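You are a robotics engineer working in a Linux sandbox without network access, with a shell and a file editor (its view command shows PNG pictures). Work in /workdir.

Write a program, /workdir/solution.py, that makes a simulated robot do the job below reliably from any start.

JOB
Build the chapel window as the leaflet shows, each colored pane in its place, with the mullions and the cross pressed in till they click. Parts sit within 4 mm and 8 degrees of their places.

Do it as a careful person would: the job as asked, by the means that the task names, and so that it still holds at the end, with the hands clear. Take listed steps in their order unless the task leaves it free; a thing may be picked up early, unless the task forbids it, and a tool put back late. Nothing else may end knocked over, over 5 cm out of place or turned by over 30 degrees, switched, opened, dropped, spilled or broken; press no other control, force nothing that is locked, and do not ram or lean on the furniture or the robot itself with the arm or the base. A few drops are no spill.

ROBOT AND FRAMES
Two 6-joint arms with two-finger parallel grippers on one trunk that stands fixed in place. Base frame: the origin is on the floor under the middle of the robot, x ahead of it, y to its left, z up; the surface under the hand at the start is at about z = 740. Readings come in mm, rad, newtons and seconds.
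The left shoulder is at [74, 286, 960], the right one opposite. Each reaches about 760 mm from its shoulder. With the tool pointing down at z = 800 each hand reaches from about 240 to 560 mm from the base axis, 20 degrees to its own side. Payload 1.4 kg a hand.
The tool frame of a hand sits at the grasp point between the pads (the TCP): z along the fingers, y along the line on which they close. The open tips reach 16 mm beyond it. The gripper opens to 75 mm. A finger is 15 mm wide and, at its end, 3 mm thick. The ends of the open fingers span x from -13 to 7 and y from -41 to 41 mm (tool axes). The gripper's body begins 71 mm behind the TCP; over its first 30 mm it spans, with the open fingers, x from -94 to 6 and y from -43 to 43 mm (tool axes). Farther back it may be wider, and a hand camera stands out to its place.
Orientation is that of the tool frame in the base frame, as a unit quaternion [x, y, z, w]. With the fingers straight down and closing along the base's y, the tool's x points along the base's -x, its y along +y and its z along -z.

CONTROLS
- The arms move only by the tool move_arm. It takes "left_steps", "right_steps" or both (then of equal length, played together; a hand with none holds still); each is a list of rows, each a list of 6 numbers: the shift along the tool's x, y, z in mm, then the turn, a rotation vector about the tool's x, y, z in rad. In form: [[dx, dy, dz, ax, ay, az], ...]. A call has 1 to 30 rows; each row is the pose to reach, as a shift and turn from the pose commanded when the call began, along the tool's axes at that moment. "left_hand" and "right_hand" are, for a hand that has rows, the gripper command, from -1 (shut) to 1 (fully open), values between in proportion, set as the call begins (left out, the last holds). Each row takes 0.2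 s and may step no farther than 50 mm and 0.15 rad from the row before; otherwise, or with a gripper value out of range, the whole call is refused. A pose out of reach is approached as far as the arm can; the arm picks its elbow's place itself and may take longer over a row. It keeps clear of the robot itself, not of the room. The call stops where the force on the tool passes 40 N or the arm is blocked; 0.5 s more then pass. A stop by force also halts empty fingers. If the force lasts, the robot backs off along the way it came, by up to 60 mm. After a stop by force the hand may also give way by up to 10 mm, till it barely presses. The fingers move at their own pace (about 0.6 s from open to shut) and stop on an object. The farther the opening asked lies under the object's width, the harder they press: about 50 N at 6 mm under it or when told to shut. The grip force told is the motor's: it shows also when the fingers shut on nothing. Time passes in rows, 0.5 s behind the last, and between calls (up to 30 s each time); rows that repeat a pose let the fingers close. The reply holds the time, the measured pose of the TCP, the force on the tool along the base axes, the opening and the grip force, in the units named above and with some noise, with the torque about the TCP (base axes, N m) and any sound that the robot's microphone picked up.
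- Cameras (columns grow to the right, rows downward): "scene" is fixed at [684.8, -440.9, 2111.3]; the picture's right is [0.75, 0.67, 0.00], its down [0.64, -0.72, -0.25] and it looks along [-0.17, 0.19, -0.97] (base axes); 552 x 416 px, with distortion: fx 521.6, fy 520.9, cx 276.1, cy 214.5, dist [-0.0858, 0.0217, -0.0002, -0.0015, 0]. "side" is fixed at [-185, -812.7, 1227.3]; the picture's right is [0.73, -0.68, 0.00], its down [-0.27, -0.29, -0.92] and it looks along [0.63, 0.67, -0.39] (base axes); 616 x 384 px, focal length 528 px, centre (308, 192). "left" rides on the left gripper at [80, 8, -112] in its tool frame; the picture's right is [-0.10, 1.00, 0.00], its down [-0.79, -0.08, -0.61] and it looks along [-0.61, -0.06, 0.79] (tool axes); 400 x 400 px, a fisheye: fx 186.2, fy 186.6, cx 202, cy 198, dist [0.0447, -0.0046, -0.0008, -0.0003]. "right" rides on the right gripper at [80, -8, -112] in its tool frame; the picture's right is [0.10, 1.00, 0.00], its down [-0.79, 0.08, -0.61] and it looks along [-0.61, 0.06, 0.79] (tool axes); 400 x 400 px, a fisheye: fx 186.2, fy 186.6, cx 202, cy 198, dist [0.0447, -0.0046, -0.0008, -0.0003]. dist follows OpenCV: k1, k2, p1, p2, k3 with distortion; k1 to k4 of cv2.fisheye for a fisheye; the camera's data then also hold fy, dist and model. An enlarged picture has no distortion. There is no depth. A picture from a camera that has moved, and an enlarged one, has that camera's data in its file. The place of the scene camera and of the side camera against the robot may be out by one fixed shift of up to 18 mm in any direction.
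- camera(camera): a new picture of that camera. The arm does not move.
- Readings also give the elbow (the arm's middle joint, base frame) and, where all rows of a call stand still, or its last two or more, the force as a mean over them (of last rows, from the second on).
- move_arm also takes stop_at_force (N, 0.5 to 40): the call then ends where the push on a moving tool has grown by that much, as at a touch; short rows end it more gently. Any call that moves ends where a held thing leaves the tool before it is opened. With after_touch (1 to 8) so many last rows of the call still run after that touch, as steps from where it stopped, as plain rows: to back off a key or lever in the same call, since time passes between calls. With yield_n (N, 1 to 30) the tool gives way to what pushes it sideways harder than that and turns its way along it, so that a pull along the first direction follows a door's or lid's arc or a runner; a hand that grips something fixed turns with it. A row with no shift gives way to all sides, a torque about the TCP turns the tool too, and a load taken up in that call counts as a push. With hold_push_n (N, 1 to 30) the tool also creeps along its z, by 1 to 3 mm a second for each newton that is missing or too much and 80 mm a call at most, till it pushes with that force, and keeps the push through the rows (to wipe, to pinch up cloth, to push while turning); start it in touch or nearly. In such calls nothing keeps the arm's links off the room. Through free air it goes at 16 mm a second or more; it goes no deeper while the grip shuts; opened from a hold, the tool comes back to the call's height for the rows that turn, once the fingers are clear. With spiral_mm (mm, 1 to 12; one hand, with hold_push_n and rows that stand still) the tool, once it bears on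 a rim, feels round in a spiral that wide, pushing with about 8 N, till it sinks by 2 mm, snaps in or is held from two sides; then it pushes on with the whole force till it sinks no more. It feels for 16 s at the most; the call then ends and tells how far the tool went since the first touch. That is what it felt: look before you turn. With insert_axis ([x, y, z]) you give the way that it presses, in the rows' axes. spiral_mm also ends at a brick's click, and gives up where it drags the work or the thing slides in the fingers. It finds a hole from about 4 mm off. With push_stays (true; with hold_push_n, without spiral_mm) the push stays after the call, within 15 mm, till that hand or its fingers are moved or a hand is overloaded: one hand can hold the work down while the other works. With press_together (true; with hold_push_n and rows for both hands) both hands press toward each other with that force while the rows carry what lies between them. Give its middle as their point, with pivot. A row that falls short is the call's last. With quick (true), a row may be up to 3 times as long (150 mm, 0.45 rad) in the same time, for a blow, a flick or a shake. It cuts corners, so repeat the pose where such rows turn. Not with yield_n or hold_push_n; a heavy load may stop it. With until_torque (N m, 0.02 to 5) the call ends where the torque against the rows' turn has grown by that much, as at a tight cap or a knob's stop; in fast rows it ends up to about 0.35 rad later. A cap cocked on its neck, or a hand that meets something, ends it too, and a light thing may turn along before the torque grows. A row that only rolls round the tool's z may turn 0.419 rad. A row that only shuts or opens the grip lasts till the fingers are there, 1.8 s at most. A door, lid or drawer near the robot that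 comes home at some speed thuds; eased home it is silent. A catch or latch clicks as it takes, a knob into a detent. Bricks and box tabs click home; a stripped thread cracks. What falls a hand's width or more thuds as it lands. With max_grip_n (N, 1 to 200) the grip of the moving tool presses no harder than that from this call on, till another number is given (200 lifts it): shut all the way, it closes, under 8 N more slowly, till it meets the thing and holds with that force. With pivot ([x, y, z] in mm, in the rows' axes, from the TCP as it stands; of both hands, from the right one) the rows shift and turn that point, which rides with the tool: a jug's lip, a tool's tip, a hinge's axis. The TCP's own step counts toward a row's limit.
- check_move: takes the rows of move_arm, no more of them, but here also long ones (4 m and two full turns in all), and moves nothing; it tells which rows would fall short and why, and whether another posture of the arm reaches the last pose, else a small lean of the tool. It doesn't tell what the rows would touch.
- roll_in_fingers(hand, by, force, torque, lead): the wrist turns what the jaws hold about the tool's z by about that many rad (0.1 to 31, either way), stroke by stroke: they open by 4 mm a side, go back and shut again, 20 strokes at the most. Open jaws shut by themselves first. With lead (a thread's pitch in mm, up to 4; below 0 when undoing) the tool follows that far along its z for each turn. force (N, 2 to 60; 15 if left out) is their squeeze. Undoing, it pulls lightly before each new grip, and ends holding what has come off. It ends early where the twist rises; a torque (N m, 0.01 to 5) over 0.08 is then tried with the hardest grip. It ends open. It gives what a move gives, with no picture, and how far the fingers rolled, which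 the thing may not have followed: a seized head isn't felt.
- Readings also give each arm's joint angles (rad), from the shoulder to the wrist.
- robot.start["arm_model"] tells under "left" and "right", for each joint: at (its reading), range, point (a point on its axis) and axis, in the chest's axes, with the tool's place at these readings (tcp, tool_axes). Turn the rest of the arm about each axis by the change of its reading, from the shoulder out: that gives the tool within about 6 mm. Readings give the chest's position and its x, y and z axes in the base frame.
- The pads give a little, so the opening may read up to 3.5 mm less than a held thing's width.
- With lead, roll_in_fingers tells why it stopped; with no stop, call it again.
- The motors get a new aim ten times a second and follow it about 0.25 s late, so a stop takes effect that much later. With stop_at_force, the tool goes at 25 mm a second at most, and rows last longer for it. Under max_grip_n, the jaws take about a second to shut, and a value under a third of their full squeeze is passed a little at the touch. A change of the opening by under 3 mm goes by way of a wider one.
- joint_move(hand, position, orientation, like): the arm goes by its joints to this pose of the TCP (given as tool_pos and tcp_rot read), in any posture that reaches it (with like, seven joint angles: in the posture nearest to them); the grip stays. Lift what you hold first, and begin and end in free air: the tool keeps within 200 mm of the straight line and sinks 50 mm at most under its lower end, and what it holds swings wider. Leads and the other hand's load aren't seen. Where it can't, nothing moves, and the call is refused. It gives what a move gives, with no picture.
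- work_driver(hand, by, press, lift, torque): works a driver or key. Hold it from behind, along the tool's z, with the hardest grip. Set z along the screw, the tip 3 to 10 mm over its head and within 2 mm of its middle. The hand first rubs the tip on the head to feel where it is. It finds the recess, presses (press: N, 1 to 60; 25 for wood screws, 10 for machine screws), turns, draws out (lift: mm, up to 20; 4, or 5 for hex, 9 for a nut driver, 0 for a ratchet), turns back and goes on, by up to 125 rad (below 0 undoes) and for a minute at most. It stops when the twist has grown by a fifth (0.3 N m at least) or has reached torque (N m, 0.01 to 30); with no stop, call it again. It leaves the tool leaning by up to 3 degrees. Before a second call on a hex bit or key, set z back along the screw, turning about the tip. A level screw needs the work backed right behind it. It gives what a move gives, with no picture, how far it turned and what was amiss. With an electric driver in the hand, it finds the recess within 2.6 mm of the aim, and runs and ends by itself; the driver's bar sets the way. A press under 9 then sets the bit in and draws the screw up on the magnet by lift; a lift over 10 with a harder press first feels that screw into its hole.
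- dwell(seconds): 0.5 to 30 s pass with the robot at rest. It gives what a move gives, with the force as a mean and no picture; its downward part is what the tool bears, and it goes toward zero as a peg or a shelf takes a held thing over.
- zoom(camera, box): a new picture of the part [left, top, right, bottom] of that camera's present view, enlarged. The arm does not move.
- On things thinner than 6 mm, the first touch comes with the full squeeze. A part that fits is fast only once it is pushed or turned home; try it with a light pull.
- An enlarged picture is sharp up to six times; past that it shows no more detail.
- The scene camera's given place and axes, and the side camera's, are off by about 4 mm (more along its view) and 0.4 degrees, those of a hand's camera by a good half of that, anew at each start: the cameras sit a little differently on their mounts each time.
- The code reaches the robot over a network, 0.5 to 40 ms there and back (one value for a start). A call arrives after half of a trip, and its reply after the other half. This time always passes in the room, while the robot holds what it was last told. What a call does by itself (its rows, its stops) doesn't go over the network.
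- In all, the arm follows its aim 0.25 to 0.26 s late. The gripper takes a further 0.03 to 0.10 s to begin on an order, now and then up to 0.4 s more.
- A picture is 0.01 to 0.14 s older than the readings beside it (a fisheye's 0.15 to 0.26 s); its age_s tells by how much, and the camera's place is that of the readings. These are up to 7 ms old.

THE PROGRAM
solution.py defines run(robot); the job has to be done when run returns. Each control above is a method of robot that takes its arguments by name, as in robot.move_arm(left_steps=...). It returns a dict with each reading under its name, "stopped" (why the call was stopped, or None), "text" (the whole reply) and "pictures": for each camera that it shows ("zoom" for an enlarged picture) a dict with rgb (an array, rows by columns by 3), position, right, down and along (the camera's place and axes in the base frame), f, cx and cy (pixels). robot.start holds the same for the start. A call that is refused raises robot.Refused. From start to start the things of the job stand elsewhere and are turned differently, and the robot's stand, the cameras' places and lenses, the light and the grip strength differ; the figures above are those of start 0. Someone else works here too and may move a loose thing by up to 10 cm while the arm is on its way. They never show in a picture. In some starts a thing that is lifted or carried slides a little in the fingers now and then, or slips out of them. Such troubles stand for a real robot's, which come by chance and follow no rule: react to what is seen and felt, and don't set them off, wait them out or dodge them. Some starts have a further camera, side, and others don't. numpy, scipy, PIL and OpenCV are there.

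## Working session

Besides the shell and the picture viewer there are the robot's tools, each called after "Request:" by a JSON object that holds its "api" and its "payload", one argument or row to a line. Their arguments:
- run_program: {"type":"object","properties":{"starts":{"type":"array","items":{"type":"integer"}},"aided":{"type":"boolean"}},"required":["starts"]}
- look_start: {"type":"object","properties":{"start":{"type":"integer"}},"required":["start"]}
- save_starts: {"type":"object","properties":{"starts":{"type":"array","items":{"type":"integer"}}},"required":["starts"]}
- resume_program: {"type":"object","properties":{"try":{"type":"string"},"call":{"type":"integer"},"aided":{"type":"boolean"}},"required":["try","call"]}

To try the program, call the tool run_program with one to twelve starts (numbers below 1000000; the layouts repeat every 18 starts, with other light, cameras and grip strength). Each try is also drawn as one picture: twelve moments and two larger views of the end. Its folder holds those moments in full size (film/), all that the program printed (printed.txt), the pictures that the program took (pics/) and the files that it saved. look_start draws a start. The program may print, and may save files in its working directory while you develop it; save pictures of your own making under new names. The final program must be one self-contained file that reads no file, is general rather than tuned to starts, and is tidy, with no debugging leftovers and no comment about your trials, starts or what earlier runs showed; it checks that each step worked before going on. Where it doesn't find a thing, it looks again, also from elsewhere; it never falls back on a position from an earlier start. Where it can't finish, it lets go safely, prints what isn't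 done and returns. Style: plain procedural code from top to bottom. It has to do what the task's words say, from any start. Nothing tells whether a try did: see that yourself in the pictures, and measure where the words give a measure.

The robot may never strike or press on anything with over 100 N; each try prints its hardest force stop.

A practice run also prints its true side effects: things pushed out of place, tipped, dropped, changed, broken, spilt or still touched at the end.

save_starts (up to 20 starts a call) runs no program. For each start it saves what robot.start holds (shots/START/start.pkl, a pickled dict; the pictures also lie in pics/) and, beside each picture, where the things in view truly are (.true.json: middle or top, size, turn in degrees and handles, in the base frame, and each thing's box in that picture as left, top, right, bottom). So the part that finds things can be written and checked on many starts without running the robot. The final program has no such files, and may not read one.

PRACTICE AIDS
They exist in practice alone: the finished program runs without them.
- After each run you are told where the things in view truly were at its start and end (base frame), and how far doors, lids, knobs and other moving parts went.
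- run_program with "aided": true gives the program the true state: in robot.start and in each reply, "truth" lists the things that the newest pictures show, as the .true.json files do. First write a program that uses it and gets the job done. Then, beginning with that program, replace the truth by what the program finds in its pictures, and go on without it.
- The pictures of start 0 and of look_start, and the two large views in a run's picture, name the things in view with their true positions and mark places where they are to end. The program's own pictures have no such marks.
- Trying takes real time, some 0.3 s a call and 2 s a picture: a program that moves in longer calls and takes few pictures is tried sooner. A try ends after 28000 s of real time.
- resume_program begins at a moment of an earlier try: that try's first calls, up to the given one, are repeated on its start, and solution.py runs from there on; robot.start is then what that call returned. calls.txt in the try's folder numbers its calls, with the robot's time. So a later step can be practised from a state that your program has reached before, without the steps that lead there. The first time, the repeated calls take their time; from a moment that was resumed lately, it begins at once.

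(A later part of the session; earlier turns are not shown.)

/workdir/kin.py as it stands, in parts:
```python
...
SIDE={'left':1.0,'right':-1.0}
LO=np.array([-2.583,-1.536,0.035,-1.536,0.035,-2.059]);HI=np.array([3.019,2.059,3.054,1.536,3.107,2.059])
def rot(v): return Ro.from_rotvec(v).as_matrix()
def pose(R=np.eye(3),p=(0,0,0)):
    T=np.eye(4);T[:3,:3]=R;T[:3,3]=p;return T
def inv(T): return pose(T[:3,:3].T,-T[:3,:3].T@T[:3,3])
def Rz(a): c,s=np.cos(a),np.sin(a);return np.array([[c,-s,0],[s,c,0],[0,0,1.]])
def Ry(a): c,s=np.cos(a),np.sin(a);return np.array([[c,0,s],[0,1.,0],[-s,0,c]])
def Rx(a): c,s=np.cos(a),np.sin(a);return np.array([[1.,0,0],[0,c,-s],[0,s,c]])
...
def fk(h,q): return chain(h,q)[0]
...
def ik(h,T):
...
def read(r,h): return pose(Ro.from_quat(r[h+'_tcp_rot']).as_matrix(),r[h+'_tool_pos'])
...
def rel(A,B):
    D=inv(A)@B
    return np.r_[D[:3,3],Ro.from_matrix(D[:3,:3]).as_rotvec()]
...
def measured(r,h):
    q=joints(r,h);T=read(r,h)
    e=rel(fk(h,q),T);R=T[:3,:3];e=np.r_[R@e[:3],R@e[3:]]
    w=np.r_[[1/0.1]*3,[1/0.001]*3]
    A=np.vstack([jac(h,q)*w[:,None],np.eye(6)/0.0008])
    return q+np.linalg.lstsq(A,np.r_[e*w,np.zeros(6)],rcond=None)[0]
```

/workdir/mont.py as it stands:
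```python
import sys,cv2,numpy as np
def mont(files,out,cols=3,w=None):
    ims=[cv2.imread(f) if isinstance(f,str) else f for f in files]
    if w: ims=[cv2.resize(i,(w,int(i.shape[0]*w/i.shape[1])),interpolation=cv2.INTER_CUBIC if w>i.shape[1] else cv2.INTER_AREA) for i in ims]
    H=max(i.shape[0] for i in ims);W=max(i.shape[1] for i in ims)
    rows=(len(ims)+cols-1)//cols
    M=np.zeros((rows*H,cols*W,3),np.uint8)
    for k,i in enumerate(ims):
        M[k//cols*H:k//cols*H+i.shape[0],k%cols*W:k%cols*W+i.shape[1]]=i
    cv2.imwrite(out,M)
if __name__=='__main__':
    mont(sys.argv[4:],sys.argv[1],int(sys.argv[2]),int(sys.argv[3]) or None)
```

View /workdir/v/a.png

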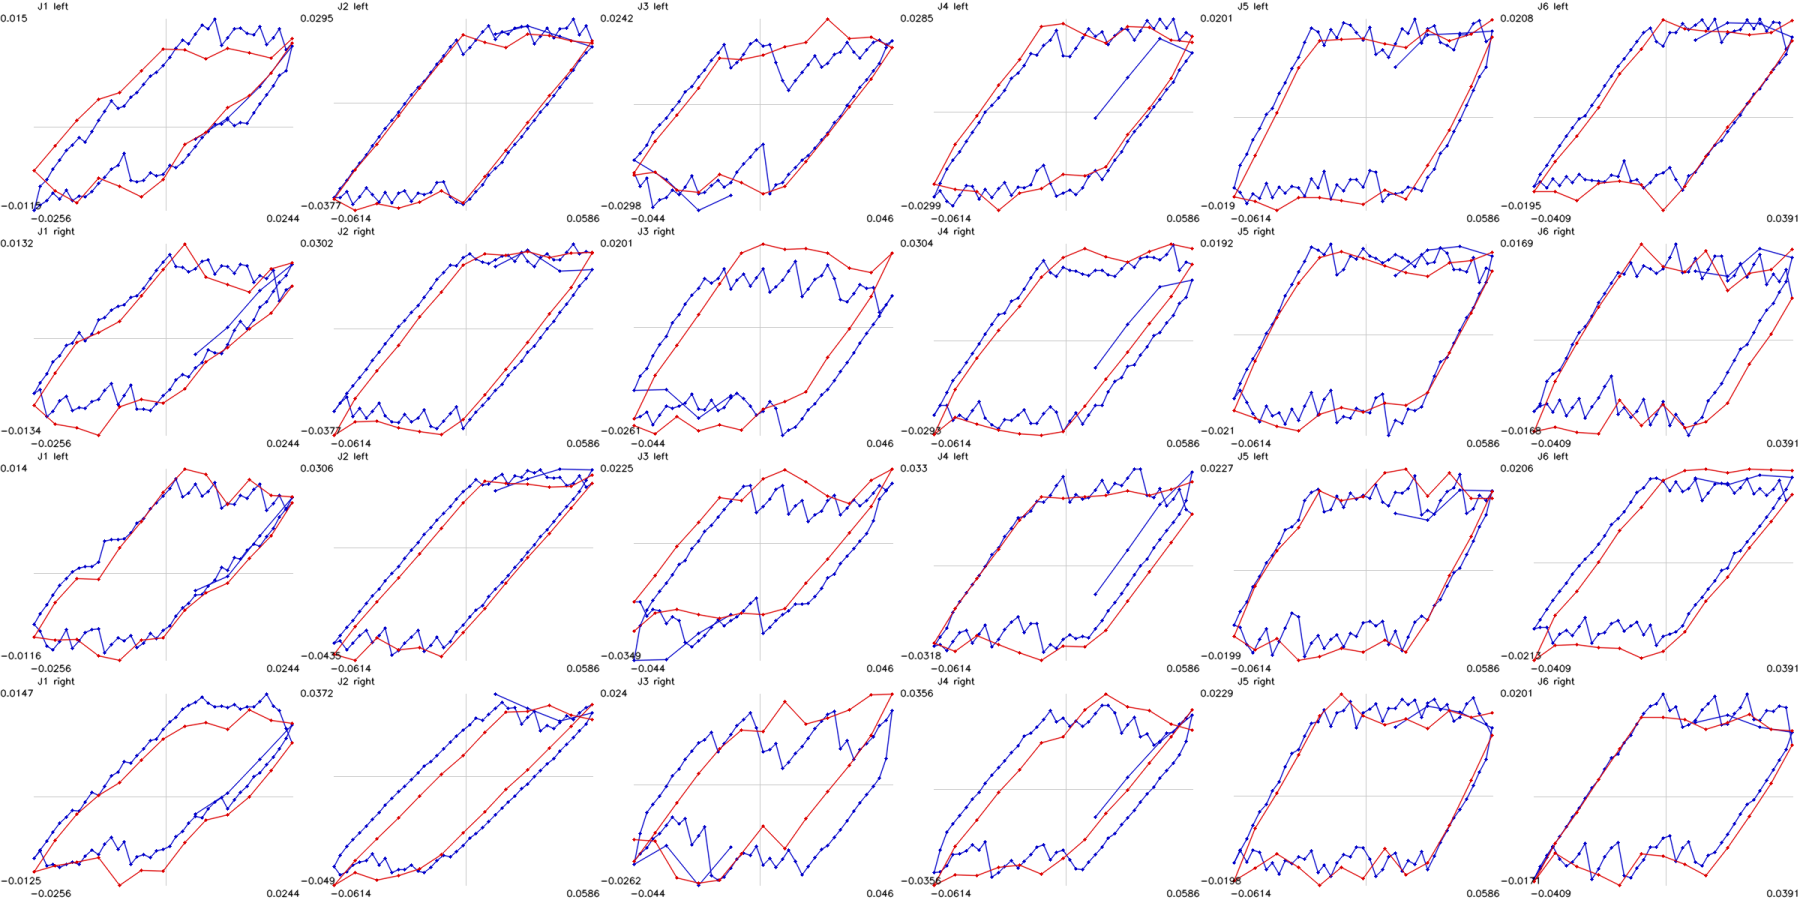

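```bash
cd /workdir; cat > dev.py <<'E'
import pickle,time,cv2
from kin import *
np.set_printoptions(precision=3,suppress=True,linewidth=200)
DEAD=np.array([0.010,0.032,0.019,0.025,0.017,0.016]);BIAS=np.array([0,-0.004,-0.004,0,0,0])
S={'log':[],'pics':[]}
DOWN=np.diag([-1.,1,-1])
def init(robot):
    S['robot']=robot;S['r']=robot.start
    S['cmd']={h:read(robot.start,h) for h in SIDE}
def Q(h): return measured(S['r'],h)
def note(r,tag=None):
    if 'left_tool_pos' in r: S['r']=r
    S['log'].append((tag,{h:S['cmd'][h].copy() for h in SIDE},{k:v for k,v in r.items() if k not in('text','truth','pictures')}))
def send(h,qs,hold=0,**k):
    C=S['cmd'][h];prev=ik(h,C);rows=[]
    for q in qs:
        n=1
        while True:
            P=[fk(h,prev+(q-prev)*f) for f in np.linspace(0,1,n+1)]
            D=np.array([rel(a,b) for a,b in zip(P,P[1:])])
            if np.linalg.norm(D[:,:3],axis=1).max()<35 and np.linalg.norm(D[:,3:],axis=1).max()<0.13: break
            n+=1
        rows+=P[1:];prev=q
    rows+=[rows[-1]]*hold
    for i in range(0,len(rows),20):
        ch=rows[i:i+20]
        kk=dict(k)
        if 'grip' in kk: kk[h+'_hand']=kk.pop('grip')
        r=S['robot'].move_arm(**{h+'_steps':[rel(S['cmd'][h],N).tolist() for N in ch]},**kk)
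        S['cmd'][h]=ch[-1];note(r)
        if r['stopped']: print('STOP',r['stopped']);break
    return r
def goto(h,T,n=2,line=True,**k):
    q0=Q(h);T0=fk(h,q0);g=ik(h,T);assert g is not None and (g>LO).all() and (g<HI).all(),g
    if line:
        d=rel(T0,T);m=int(np.linalg.norm(d[:3])/25)+1
        qs=[ik(h,T0@pose(rot(d[3:]*f),d[:3]*f)) for f in np.linspace(0,1,m+1)[1:]]
    else: qs=[g]
    P=[q0]+qs
    send(h,[b+BIAS+DEAD*np.clip((b-a)/0.004,-1,1) for a,b in zip(P,P[1:])],hold=1,**k)
    for i in range(n):
        e=g-Q(h)
        send(h,[g+BIAS+DEAD*np.clip(e/0.004,-1,1)])
    return rel(T,fk(h,Q(h)))
def grip(h,v,**k):
    r=S['robot'].move_arm(**{h+'_steps':[[0]*6]*3,h+'_hand':v},**k);note(r);return r
def tool(p,yaw=0,tilt=0,lean=0):
    return pose(Rz(np.radians(yaw))@Ry(-np.radians(tilt))@Rx(np.radians(lean))@DOWN,p)
def keep(p,name,cam):
    S['pics'].append(dict(p,name=name,cam=cam,r={k:v for k,v in S['r'].items() if k not in('text','truth','pictures')},cmd=dict(S['cmd'])))
    cv2.imwrite('z_%02d_%s.png'%(len(S['pics'])-1,name),p['rgb'][:,:,::-1]);return p
def snap(cam,name='x'):
    r=S['robot'].camera(camera=cam);note(r)
    p=keep(r['pictures'][cam],name,cam);S['pics'][-1]['truth']=r.get('truth');return p
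def zoom(cam,box,name='x'):
    r=S['robot'].zoom(camera=cam,box=[float(b) for b in box]);return keep(r['pictures']['zoom'],name,cam)
def campose(p): return pose(np.array([p['right'],p['down'],p['along']]).T,p['position'])
def project(p,X):
    d=np.array(p.get('dist',np.zeros(5)));m=p.get('model')
    x=X[:,0]/X[:,2];y=X[:,1]/X[:,2]
    if m=='fisheye':
        r=np.hypot(X[:,0],X[:,1])+1e-9;t=np.arctan2(r,X[:,2]);t2=t*t
        s=t*(1+t2*(d[0]+t2*(d[1]+t2*(d[2]+t2*d[3]))))/r;x=X[:,0]*s;y=X[:,1]*s
    elif m=='radial':
        r2=x*x+y*y;s=1+r2*(d[0]+r2*(d[1]+r2*d[4]))
        x,y=x*s+2*d[2]*x*y+d[3]*(r2+2*x*x),y*s+d[2]*(r2+2*y*y)+2*d[3]*x*y
    return np.c_[p['f']*x+p['cx'],p.get('fy',p['f'])*y+p['cy']]
def app(T,X): return np.asarray(X,float)@T[:3,:3].T+T[:3,3]
def zoom_at(cam,X,half,name='x'):
    p=S['robot'].start['pictures'][cam]
    if cam in SIDE: C=read(S['r'],cam)@inv(read(S['robot'].start,cam))@campose(p)
    else: C=campose(p)
    u=project(p,app(inv(C),[X]))[0];H,W=p['rgb'].shape[:2]
    return zoom(cam,[max(0,u[0]-half),max(0,u[1]-half),min(W,u[0]+half),min(H,u[1]+half)],name)
def done():
    pickle.dump({'log':S['log'],'pics':S['pics']},open('log.pkl','wb'))
E
cat > solution.py <<'E'
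import sys
sys.path.insert(0,'/workdir')
from dev import *
def run(robot):
    init(robot)
    try:
        h='left'
        print(goto('right',tool([300,-420,960],-20),line=False))
        print(goto(h,tool([575,250,1000],-17,25),line=False))
        snap(h,'L_over')
        print(goto(h,tool([575,250,920],-17,25),grip=-0.1))
        snap(h,'L_pre');zoom(h,[150,130,250,230],'L_prez')
        zoom_at('side',[575,250,930],60,'side')
        zoom_at('scene',[575,250,895],35,'scene')
        print(goto(h,tool([575,250,878],-17,25)))
        snap(h,'L_at')
        print(grip(h,-1)['left_opening'])
        snap(h,'L_grip')
        print(goto(h,tool([575,250,930],-17,25)))
        print(goto(h,tool([575,250,1040],-17,35)))
        snap(h,'L_lift')
        print(goto(h,tool([430,0,1000],-30,25)))
        snap(h,'L_plinth')
        zoom(h,[140,60,260,220],'L_plinthz')
        snap('side','side')
        zoom_at('side',[430,0,875],32,'bottom')
        zoom_at('side',[430,0,1010],32,'top')
        zoom_at('side',[430,0,1040],80,'grip')
        zoom_at('side',[450,170,1000],80,'grip')
        print(goto('right',tool([400,-170,900],60,55),line=False))
        snap('right','R')
        zoom_at('right',[430,0,875],40,'Rbottom')
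        zoom_at('right',[430,0,1000],50,'Rtop')
    finally: done()
E
```

```text
(no output)
```

Request:
{"api": "run_program", "payload": {
  "starts": [0],
  "aided": true
}}

```text
start 0: the program crashed; ended at 4 s after 3 calls; force stops 0; side effects: none; picture: runs/006_start0/film.png
truly, at the start (base frame, mm): window plinth middle [483.0, -50.0, 752.0], turned -91.0 degrees; flameless tea light middle [377.0, -8.0, 758.0], turned 123.0 degrees; flameless tea light middle [332.0, 138.0, 758.0], turned -82.0 degrees; green pane middle [354.0, -466.0, 766.0], turned -89.0 degrees; red pane middle [280.0, -317.0, 766.0], turned -89.0 degrees; green pane middle [422.0, -389.0, 766.0], turned -89.0 degrees; blue pane middle [284.0, -467.0, 766.0], turned -89.0 degrees; yellow pane middle [420.0, -314.0, 766.0], turned -89.0 degrees; blue pane middle [350.0, -316.0, 766.0], turned -89.0 degrees; purple pane middle [424.0, -464.0, 766.0], turned -89.0 degrees; white pane middle [352.0, -391.0, 766.0], turned -89.0 degrees; purple pane middle [282.0, -392.0, 766.0], turned -89.0 degrees; window gable middle [287.0, -115.0, 775.0], turned 79.0 degrees; grooved mullion middle [592.0, 304.0, 820.0], turned -107.0 degrees; grooved mullion middle [575.0, 250.0, 820.0], turned -107.0 degrees; grooved mullion middle [558.0, 197.0, 820.0], turned -107.0 degrees
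truly, at the end (base frame, mm): window plinth middle [483.0, -50.0, 752.0], turned -91.0 degrees; flameless tea light middle [377.0, -8.0, 758.0], turned 123.0 degrees; flameless tea light middle [332.0, 138.0, 758.0], turned -82.0 degrees; green pane middle [354.0, -466.0, 766.0], turned -89.0 degrees; red pane middle [280.0, -317.0, 766.0], turned -89.0 degrees; green pane middle [422.0, -389.0, 766.0], turned -89.0 degrees; blue pane middle [284.0, -467.0, 766.0], turned -89.0 degrees; yellow pane middle [420.0, -314.0, 766.0], turned -89.0 degrees; blue pane middle [350.0, -316.0, 766.0], turned -89.0 degrees; purple pane middle [424.0, -464.0, 766.0], turned -89.0 degrees; white pane middle [352.0, -391.0, 766.0], turned -89.0 degrees; purple pane middle [282.0, -392.0, 766.0], turned -89.0 degrees; window gable middle [287.0, -115.0, 775.0], turned 79.0 degrees; grooved mullion middle [592.0, 304.0, 820.0], turned -107.0 degrees; grooved mullion middle [575.0, 250.0, 820.0], turned -107.0 degrees; grooved mullion middle [558.0, 197.0, 820.0], turned -107.0 degrees
[ 0.436 -0.389 -2.902  0.001 -0.006  0.005]
Traceback (most recent call last):
  File "solution.py", line 9, in run
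    print(goto(h,tool([575,250,1000],-17,25),line=False))
          ~~~~^^^^^^^^^^^^^^^^^^^^^^^^^^^^^^^^^^^^^^^^^^
  File "/workdir/dev.py", line 34, in goto
    q0=Q(h);T0=fk(h,q0);g=ik(h,T);assert g is not None and (g>LO).all() and (g<HI).all(),g
                                         ^^^^^^^^^^^^^^^^^^^^^^^^^^^^^^^^^^^^^^^^^^^^^^^
AssertionError: None
```

```bash
cd /workdir; python3 mont.py v/a.png 5 0 runs/006*/z_*.png
```

```text
[ WARN:0@0.019] global loadsave.cpp:275 findDecoder imread_('runs/006*/z_*.png'): can't open/read file: check file path/integrity
Traceback (most recent call last):
  File "/workdir/mont.py", line 12, in <module>
    mont(sys.argv[4:],sys.argv[1],int(sys.argv[2]),int(sys.argv[3]) or None)
    ~~~~^^^^^^^^^^^^^^^^^^^^^^^^^^^^^^^^^^^^^^^^^^^^^^^^^^^^^^^^^^^^^^^^^^^^
  File "/workdir/mont.py", line 5, in mont
    H=max(i.shape[0] for i in ims);W=max(i.shape[1] for i in ims)
  File "/workdir/mont.py", line 5, in <genexpr>
    H=max(i.shape[0] for i in ims);W=max(i.shape[1] for i in ims)
          ^^^^^^^
AttributeError: 'NoneType' object has no attribute 'shape'
```

```bash
cd /workdir; cat > lay.py <<'E'
import json,glob,numpy as np
def layout(s):
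    T={}
    for f in glob.glob(f'/workdir/shots/{s}/pics/*.true.json'):
        for t in json.load(open(f))['things']: T[(t['name'],tuple(t['centre']))]=t
    return [T[k] for k in sorted(T)]
E
cat > reach.py <<'E'
from dev import *
from lay import layout
def ok(h,p,yaw,t,m=0.08):
    q=ik(h,tool(p,yaw,t))
    return q is not None and (q>LO+m).all() and (q<HI-m).all() and q[2]>0.55
TS=np.arange(-60,91,5)
def feas(h,ps,yaw): return np.array([all(ok(h,p,yaw,t) for p in ps) for t in TS])
def fm(f): return '%d..%d'%(TS[f].min(),TS[f].max()) if f.any() else '-'
for s in range(18):
    L=layout(s);pl=[t for t in L if 'plinth' in t['name']][0];R=Rz(np.radians(pl['yaw']));c=np.array(pl['centre'])*[1,1,0]
    M=[t for t in L if 'mull' in t['name']]
    o='%2d plinth %4d '%(s,pl['yaw'])
    def best(h,ps,yaw): return feas(h,ps,yaw)|feas(h,ps,yaw+180)
    def allof(h,pts,yaw): return np.logical_and.reduce([best(h,ps,yaw) for ps in pts])
    mp=[[np.array(m['centre'])*[1,1,0]+[0,0,z] for z in(880,925)] for m in M]
    sk=[[c+R@[x,-30,z] for z in(880,925)] for x in(-97,-32,32,97)]
    o+='| mull pick G %8s F %8s put G %8s F %8s'%(fm(allof('left',mp,M[0]['yaw']+90)),fm(allof('left',mp,M[0]['yaw'])),fm(allof('left',sk,pl['yaw']+90)),fm(allof('left',sk,pl['yaw'])))
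    P=[t for t in L if 'pane' in t['name']]
    pp=[[np.array(m['centre'])*[1,1,0]+[0,0,z] for z in(775,830)] for m in P]
    pk=[[c+R@[x,-30,z] for z in(870,945)] for x in(-65,0,65)]
    o+='| pane pick %8s put R %8s L %8s'%(fm(allof('right',pp,P[0]['yaw'])),fm(allof('right',pk,pl['yaw'])),fm(allof('left',pk,pl['yaw'])))
    ck=[[c+R@[0,-30,z] for z in(980,1010)]]
    o+='| cross L %8s %8s'%(fm(allof('left',ck,pl['yaw']+90)),fm(allof('left',ck,pl['yaw'])))
    print(o)
E
python3 reach.py
```

```text
 0 plinth  -91 | mull pick G   25..85 F        - put G   50..85 F   45..90| pane pick  -60..45 put R   25..85 L   40..90| cross L   40..90   40..90
 1 plinth   54 | mull pick G   25..85 F  -60..80 put G   30..90 F        -| pane pick  -60..50 put R   40..85 L        -| cross L   40..90        -
 2 plinth  -95 | mull pick G   30..90 F        - put G   25..80 F   25..80| pane pick  -50..50 put R   35..90 L   25..80| cross L   20..90  -60..90
 3 plinth  -91 | mull pick G   40..90 F        - put G   15..80 F  -55..55| pane pick  -25..40 put R   70..90 L  -60..60| cross L   20..90  -60..75
 4 plinth  -91 | mull pick G   15..85 F        - put G   40..85 F   40..90| pane pick  -60..50 put R   25..90 L   35..90| cross L   30..90   35..90
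 5 plinth  135 | mull pick G    5..80 F  -40..40 put G        - F   30..80| pane pick  -40..45 put R        - L   25..80| cross L        -   20..90
 6 plinth  -91 | mull pick G   35..90 F  -60..80 put G   20..85 F  -40..35| pane pick        - put R   80..90 L -45..-15| cross L   25..90 -60..-55
 7 plinth  -95 | mull pick G    0..80 F  -50..50 put G   15..80 F   15..80| pane pick  -60..45 put R   15..85 L   15..85| cross L   15..90   20..90
 8 plinth   75 | mull pick G    5..80 F  -60..65 put G   15..80 F  -30..30| pane pick  -55..45 put R   50..90 L  -30..25| cross L   20..90        -
 9 plinth   96 | mull pick G    0..80 F  -50..45 put G   45..85 F   45..90| pane pick  -60..35 put R   50..80 L   40..90| cross L   35..90   40..90
10 plinth  -24 | mull pick G   15..85 F        - put G        - F   30..80| pane pick        - put R        - L   25..80| cross L        -   20..90
11 plinth   95 | mull pick G   35..85 F   35..90 put G   65..90 F   45..90| pane pick    5..75 put R  -55..75 L   40..90| cross L   45..90   40..90
12 plinth  -93 | mull pick G   20..85 F        - put G   15..80 F  -40..70| pane pick  -60..55 put R   55..90 L  -60..75| cross L   20..90  -60..80
13 plinth  -97 | mull pick G    0..80 F  -60..70 put G   45..85 F   45..90| pane pick  -60..45 put R   10..85 L   40..90| cross L   35..90   40..90
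14 plinth   99 | mull pick G    5..80 F  -50..45 put G   55..85 F   45..90| pane pick  -60..60 put R  -50..80 L   45..90| cross L   40..90   40..90
15 plinth    1 | mull pick G   25..85 F        - put G   55..85 F   40..85| pane pick  -60..45 put R   35..85 L   35..85| cross L   35..90   30..90
16 plinth  -88 | mull pick G   15..85 F        - put G   35..85 F   35..80| pane pick  -60..50 put R   40..90 L   30..90| cross L   25..90   30..90
17 plinth  -86 | mull pick G   30..85 F  -60..65 put G   50..85 F   40..90| pane pick  -60..55 put R   20..80 L   40..90| cross L   35..90   35..90
```

```bash
cd /workdir; cat > solution.py <<'E'
import sys
sys.path.insert(0,'/workdir')
from dev import *
def run(robot):
    init(robot)
    try:
        h='left'
        print(goto('right',tool([300,-420,960],-20),line=False))
        print(goto(h,tool([500,270,980],-17,50),line=False))
        snap(h,'L_over')
        print(goto(h,tool([555,256,920],-17,50),grip=-0.1))
        snap(h,'L_pre');zoom(h,[150,130,250,230],'L_prez')
        zoom_at('side',[575,250,930],60,'side')
        zoom_at('scene',[575,250,895],35,'scene')
        print(goto(h,tool([575,250,878],-17,50)))
        snap(h,'L_at')
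        print(grip(h,-1)['left_opening'])
        snap(h,'L_grip')
        print(goto(h,tool([575,250,930],-17,50)))
        print(goto(h,tool([575,250,1040],-17,50)))
        snap(h,'L_lift')
        print(goto(h,tool([430,0,1000],-30,50)))
        snap(h,'L_plinth')
        zoom(h,[140,60,260,220],'L_plinthz')
        snap('side','side')
        zoom_at('side',[430,0,875],32,'bottom')
        zoom_at('side',[430,0,1010],32,'top')
        zoom_at('side',[400,20,1040],80,'grip')
        zoom_at('side',[330,60,1060],80,'grip')
        print(goto('right',tool([400,-170,900],60,55),line=False))
        snap('right','R')
        zoom_at('right',[430,0,875],40,'Rbottom')
        zoom_at('right',[430,0,1000],50,'Rtop')
    finally: done()
E
```

```text
(no output)
```

Request:
{"api": "run_program", "payload": {
  "starts": [0],
  "aided": true
}}

```text
start 0: the program ran to its end; ended at 32 s after 43 calls; force stops 0; side effects: cw post1 is still touched; picture: runs/007_start0/film.png
truly, at the start (base frame, mm): window plinth middle [483.0, -50.0, 752.0], turned -91.0 degrees; flameless tea light middle [377.0, -8.0, 758.0], turned 123.0 degrees; flameless tea light middle [332.0, 138.0, 758.0], turned -82.0 degrees; green pane middle [354.0, -466.0, 766.0], turned -89.0 degrees; red pane middle [280.0, -317.0, 766.0], turned -89.0 degrees; green pane middle [422.0, -389.0, 766.0], turned -89.0 degrees; blue pane middle [284.0, -467.0, 766.0], turned -89.0 degrees; yellow pane middle [420.0, -314.0, 766.0], turned -89.0 degrees; blue pane middle [350.0, -316.0, 766.0], turned -89.0 degrees; purple pane middle [424.0, -464.0, 766.0], turned -89.0 degrees; white pane middle [352.0, -391.0, 766.0], turned -89.0 degrees; purple pane middle [282.0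, -392.0, 766.0], turned -89.0 degrees; window gable middle [287.0, -115.0, 775.0], turned 79.0 degrees; grooved mullion middle [592.0, 304.0, 820.0], turned -107.0 degrees; grooved mullion middle [575.0, 250.0, 820.0], turned -107.0 degrees; grooved mullion middle [558.0, 197.0, 820.0], turned -107.0 degrees
truly, at the end (base frame, mm): window plinth middle [483.0, -50.0, 752.0], turned -91.0 degrees; flameless tea light middle [377.0, -8.0, 758.0], turned 123.0 degrees; flameless tea light middle [332.0, 138.0, 758.0], turned -82.0 degrees; green pane middle [354.0, -466.0, 766.0], turned -89.0 degrees; red pane middle [280.0, -317.0, 766.0], turned -89.0 degrees; green pane middle [422.0, -389.0, 766.0], turned -89.0 degrees; blue pane middle [284.0, -467.0, 766.0], turned -89.0 degrees; yellow pane middle [420.0, -314.0, 766.0], turned -89.0 degrees; blue pane middle [350.0, -316.0, 766.0], turned -89.0 degrees; purple pane middle [424.0, -464.0, 766.0], turned -89.0 degrees; white pane middle [352.0, -391.0, 766.0], turned -89.0 degrees; purple pane middle [282.0, -392.0, 766.0], turned -89.0 degrees; window gable middle [287.0, -115.0, 775.0], turned 79.0 degrees; grooved mullion middle [589.0, 303.0, 820.0], turned -107.0 degrees; grooved mullion middle [424.0, -4.0, 935.0], turned -121.0 degrees; grooved mullion middle [556.0, 196.0, 820.0], turned -107.0 degrees
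[-0.321 -0.103 -4.078 -0.002 -0.011  0.002]
[-5.053  1.054 -4.859 -0.007 -0.016  0.003]
[ 2.336 -1.679  1.617  0.007  0.007  0.   ]
[-2.635 -2.161 -0.27   0.005 -0.007  0.003]
15.2
[ 0.742  0.572 -1.75  -0.002  0.003 -0.003]
[-1.362 -1.241 -2.399  0.001 -0.003  0.   ]
[ 1.899 -1.478  0.423  0.005  0.004  0.003]
[-4.434  0.745 -1.35   0.002 -0.006 -0.007]
```

```bash
cd /workdir; f=(runs/007*/z_*.png); python3 mont.py v/a.png 4 0 $(ls ${f[@]} | grep _[LR]); python3 mont.py v/b.png 3 0 $(ls ${f[@]} | grep -v _[LR])
```

```text
(no output)
```

View /workdir/v/a.png

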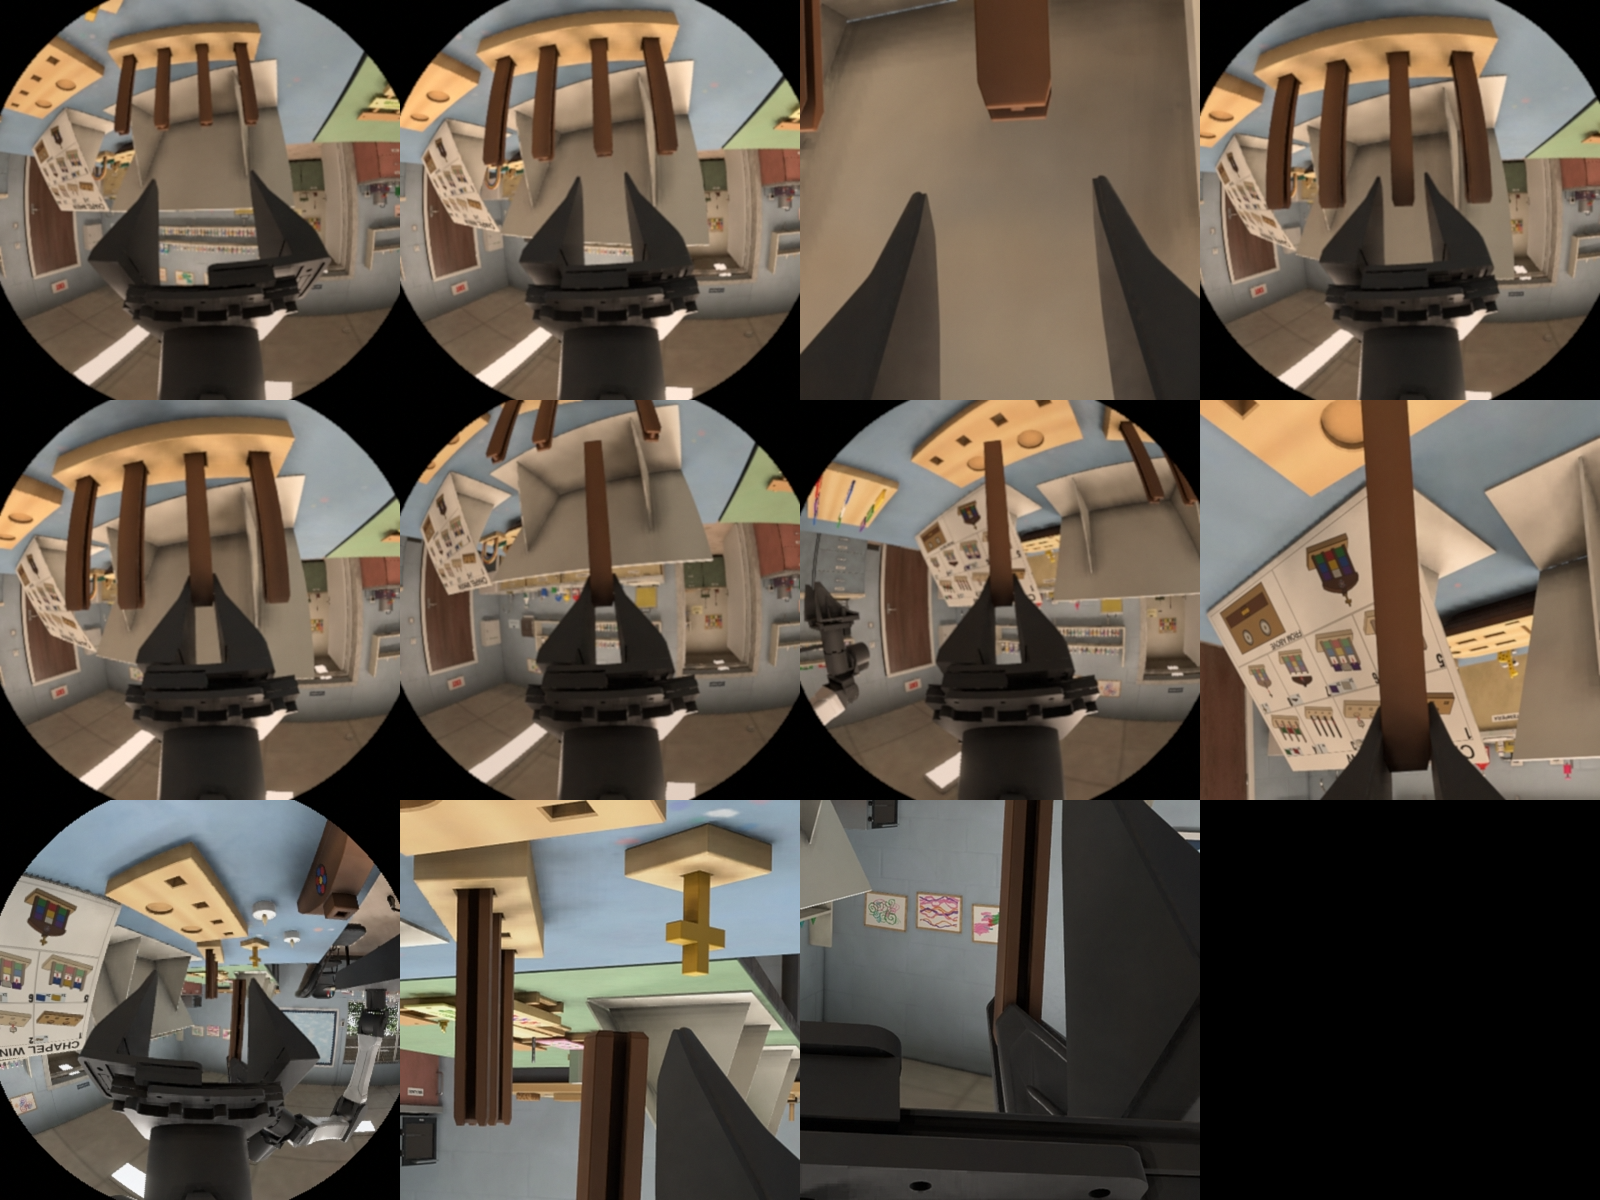

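View /workdir/v/b.png

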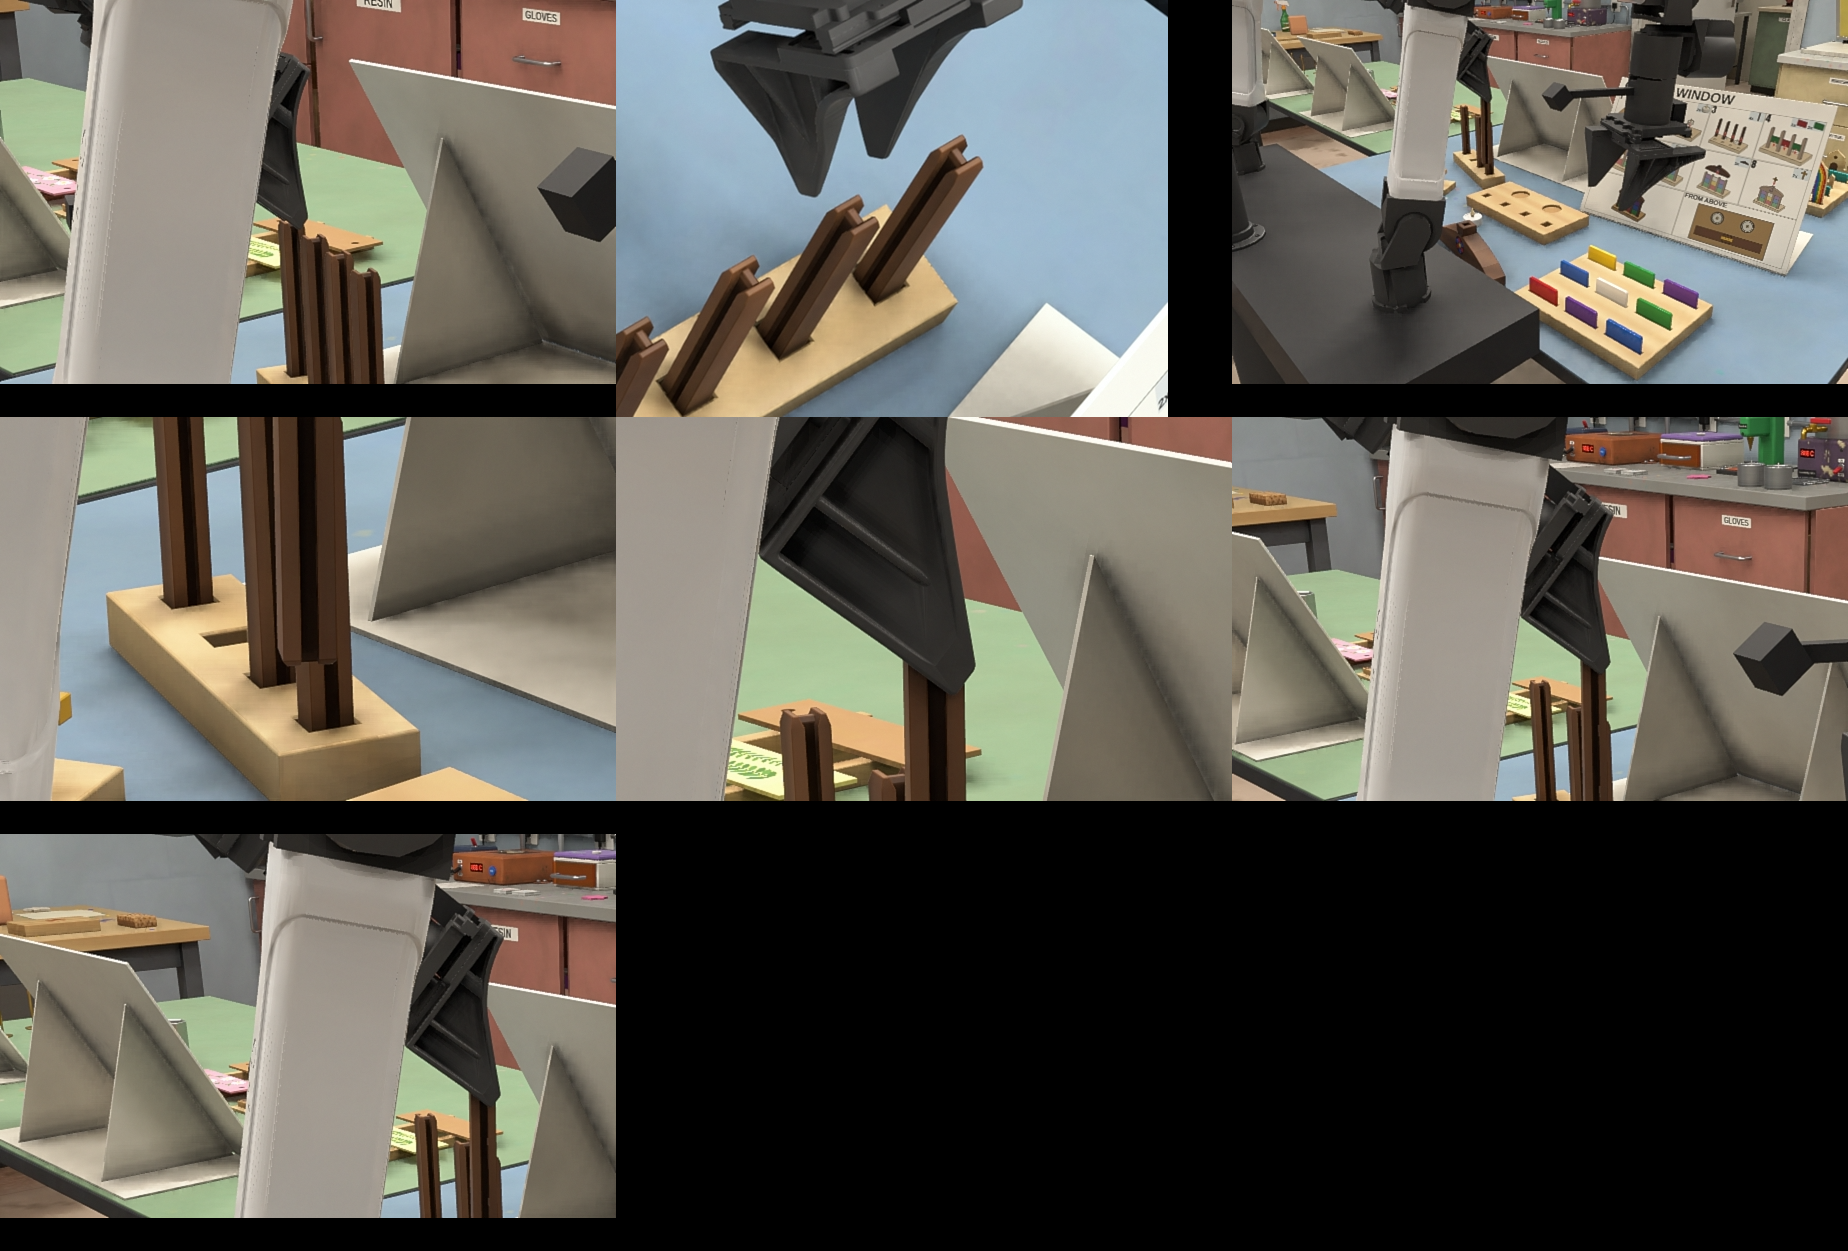

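```bash
cd /workdir; cat > solution.py <<'E'
import sys
sys.path.insert(0,'/workdir')
from dev import *
def run(robot):
    init(robot)
    try:
        t=time.time()
        for h in SIDE: send(h,[np.array([-1.25,0.0,1.3,1.2,1.57,0])],hold=2)
        t1=time.time()
        snap('scene','scene')
        T=robot.start['truth']
        T=T['things'] if isinstance(T,dict) else T
        p=robot.start['pictures']['scene'];k=p['f']/np.linalg.norm(p['position']-[450,0,750])
        pl=[x for x in T if 'plinth' in x['name']][0]['centre'];wp=[x for x in T if 'white' in x['name']][0]['centre']
        zoom_at('scene',pl,145*k,'plinth')
        zoom_at('scene',wp,150*k,'panes')
        m=np.mean([x['centre'] for x in T if 'mull' in x['name']],0)
        zoom_at('scene',m+[0,-28,0],150*k,'mull')
        zoom_at('scene',[wp[0]+280,wp[1]+50,880],220*k,'leaf')
        zoom_at('scene',[x for x in T if 'gable' in x['name']][0]['centre'],120*k,'gable')
        zoom_at('scene',[330,260,760],170*k,'cross')
        print(t1-t,time.time()-t1,time.strftime('%X'))
    finally: done()
E
```

```text
(no output)
```

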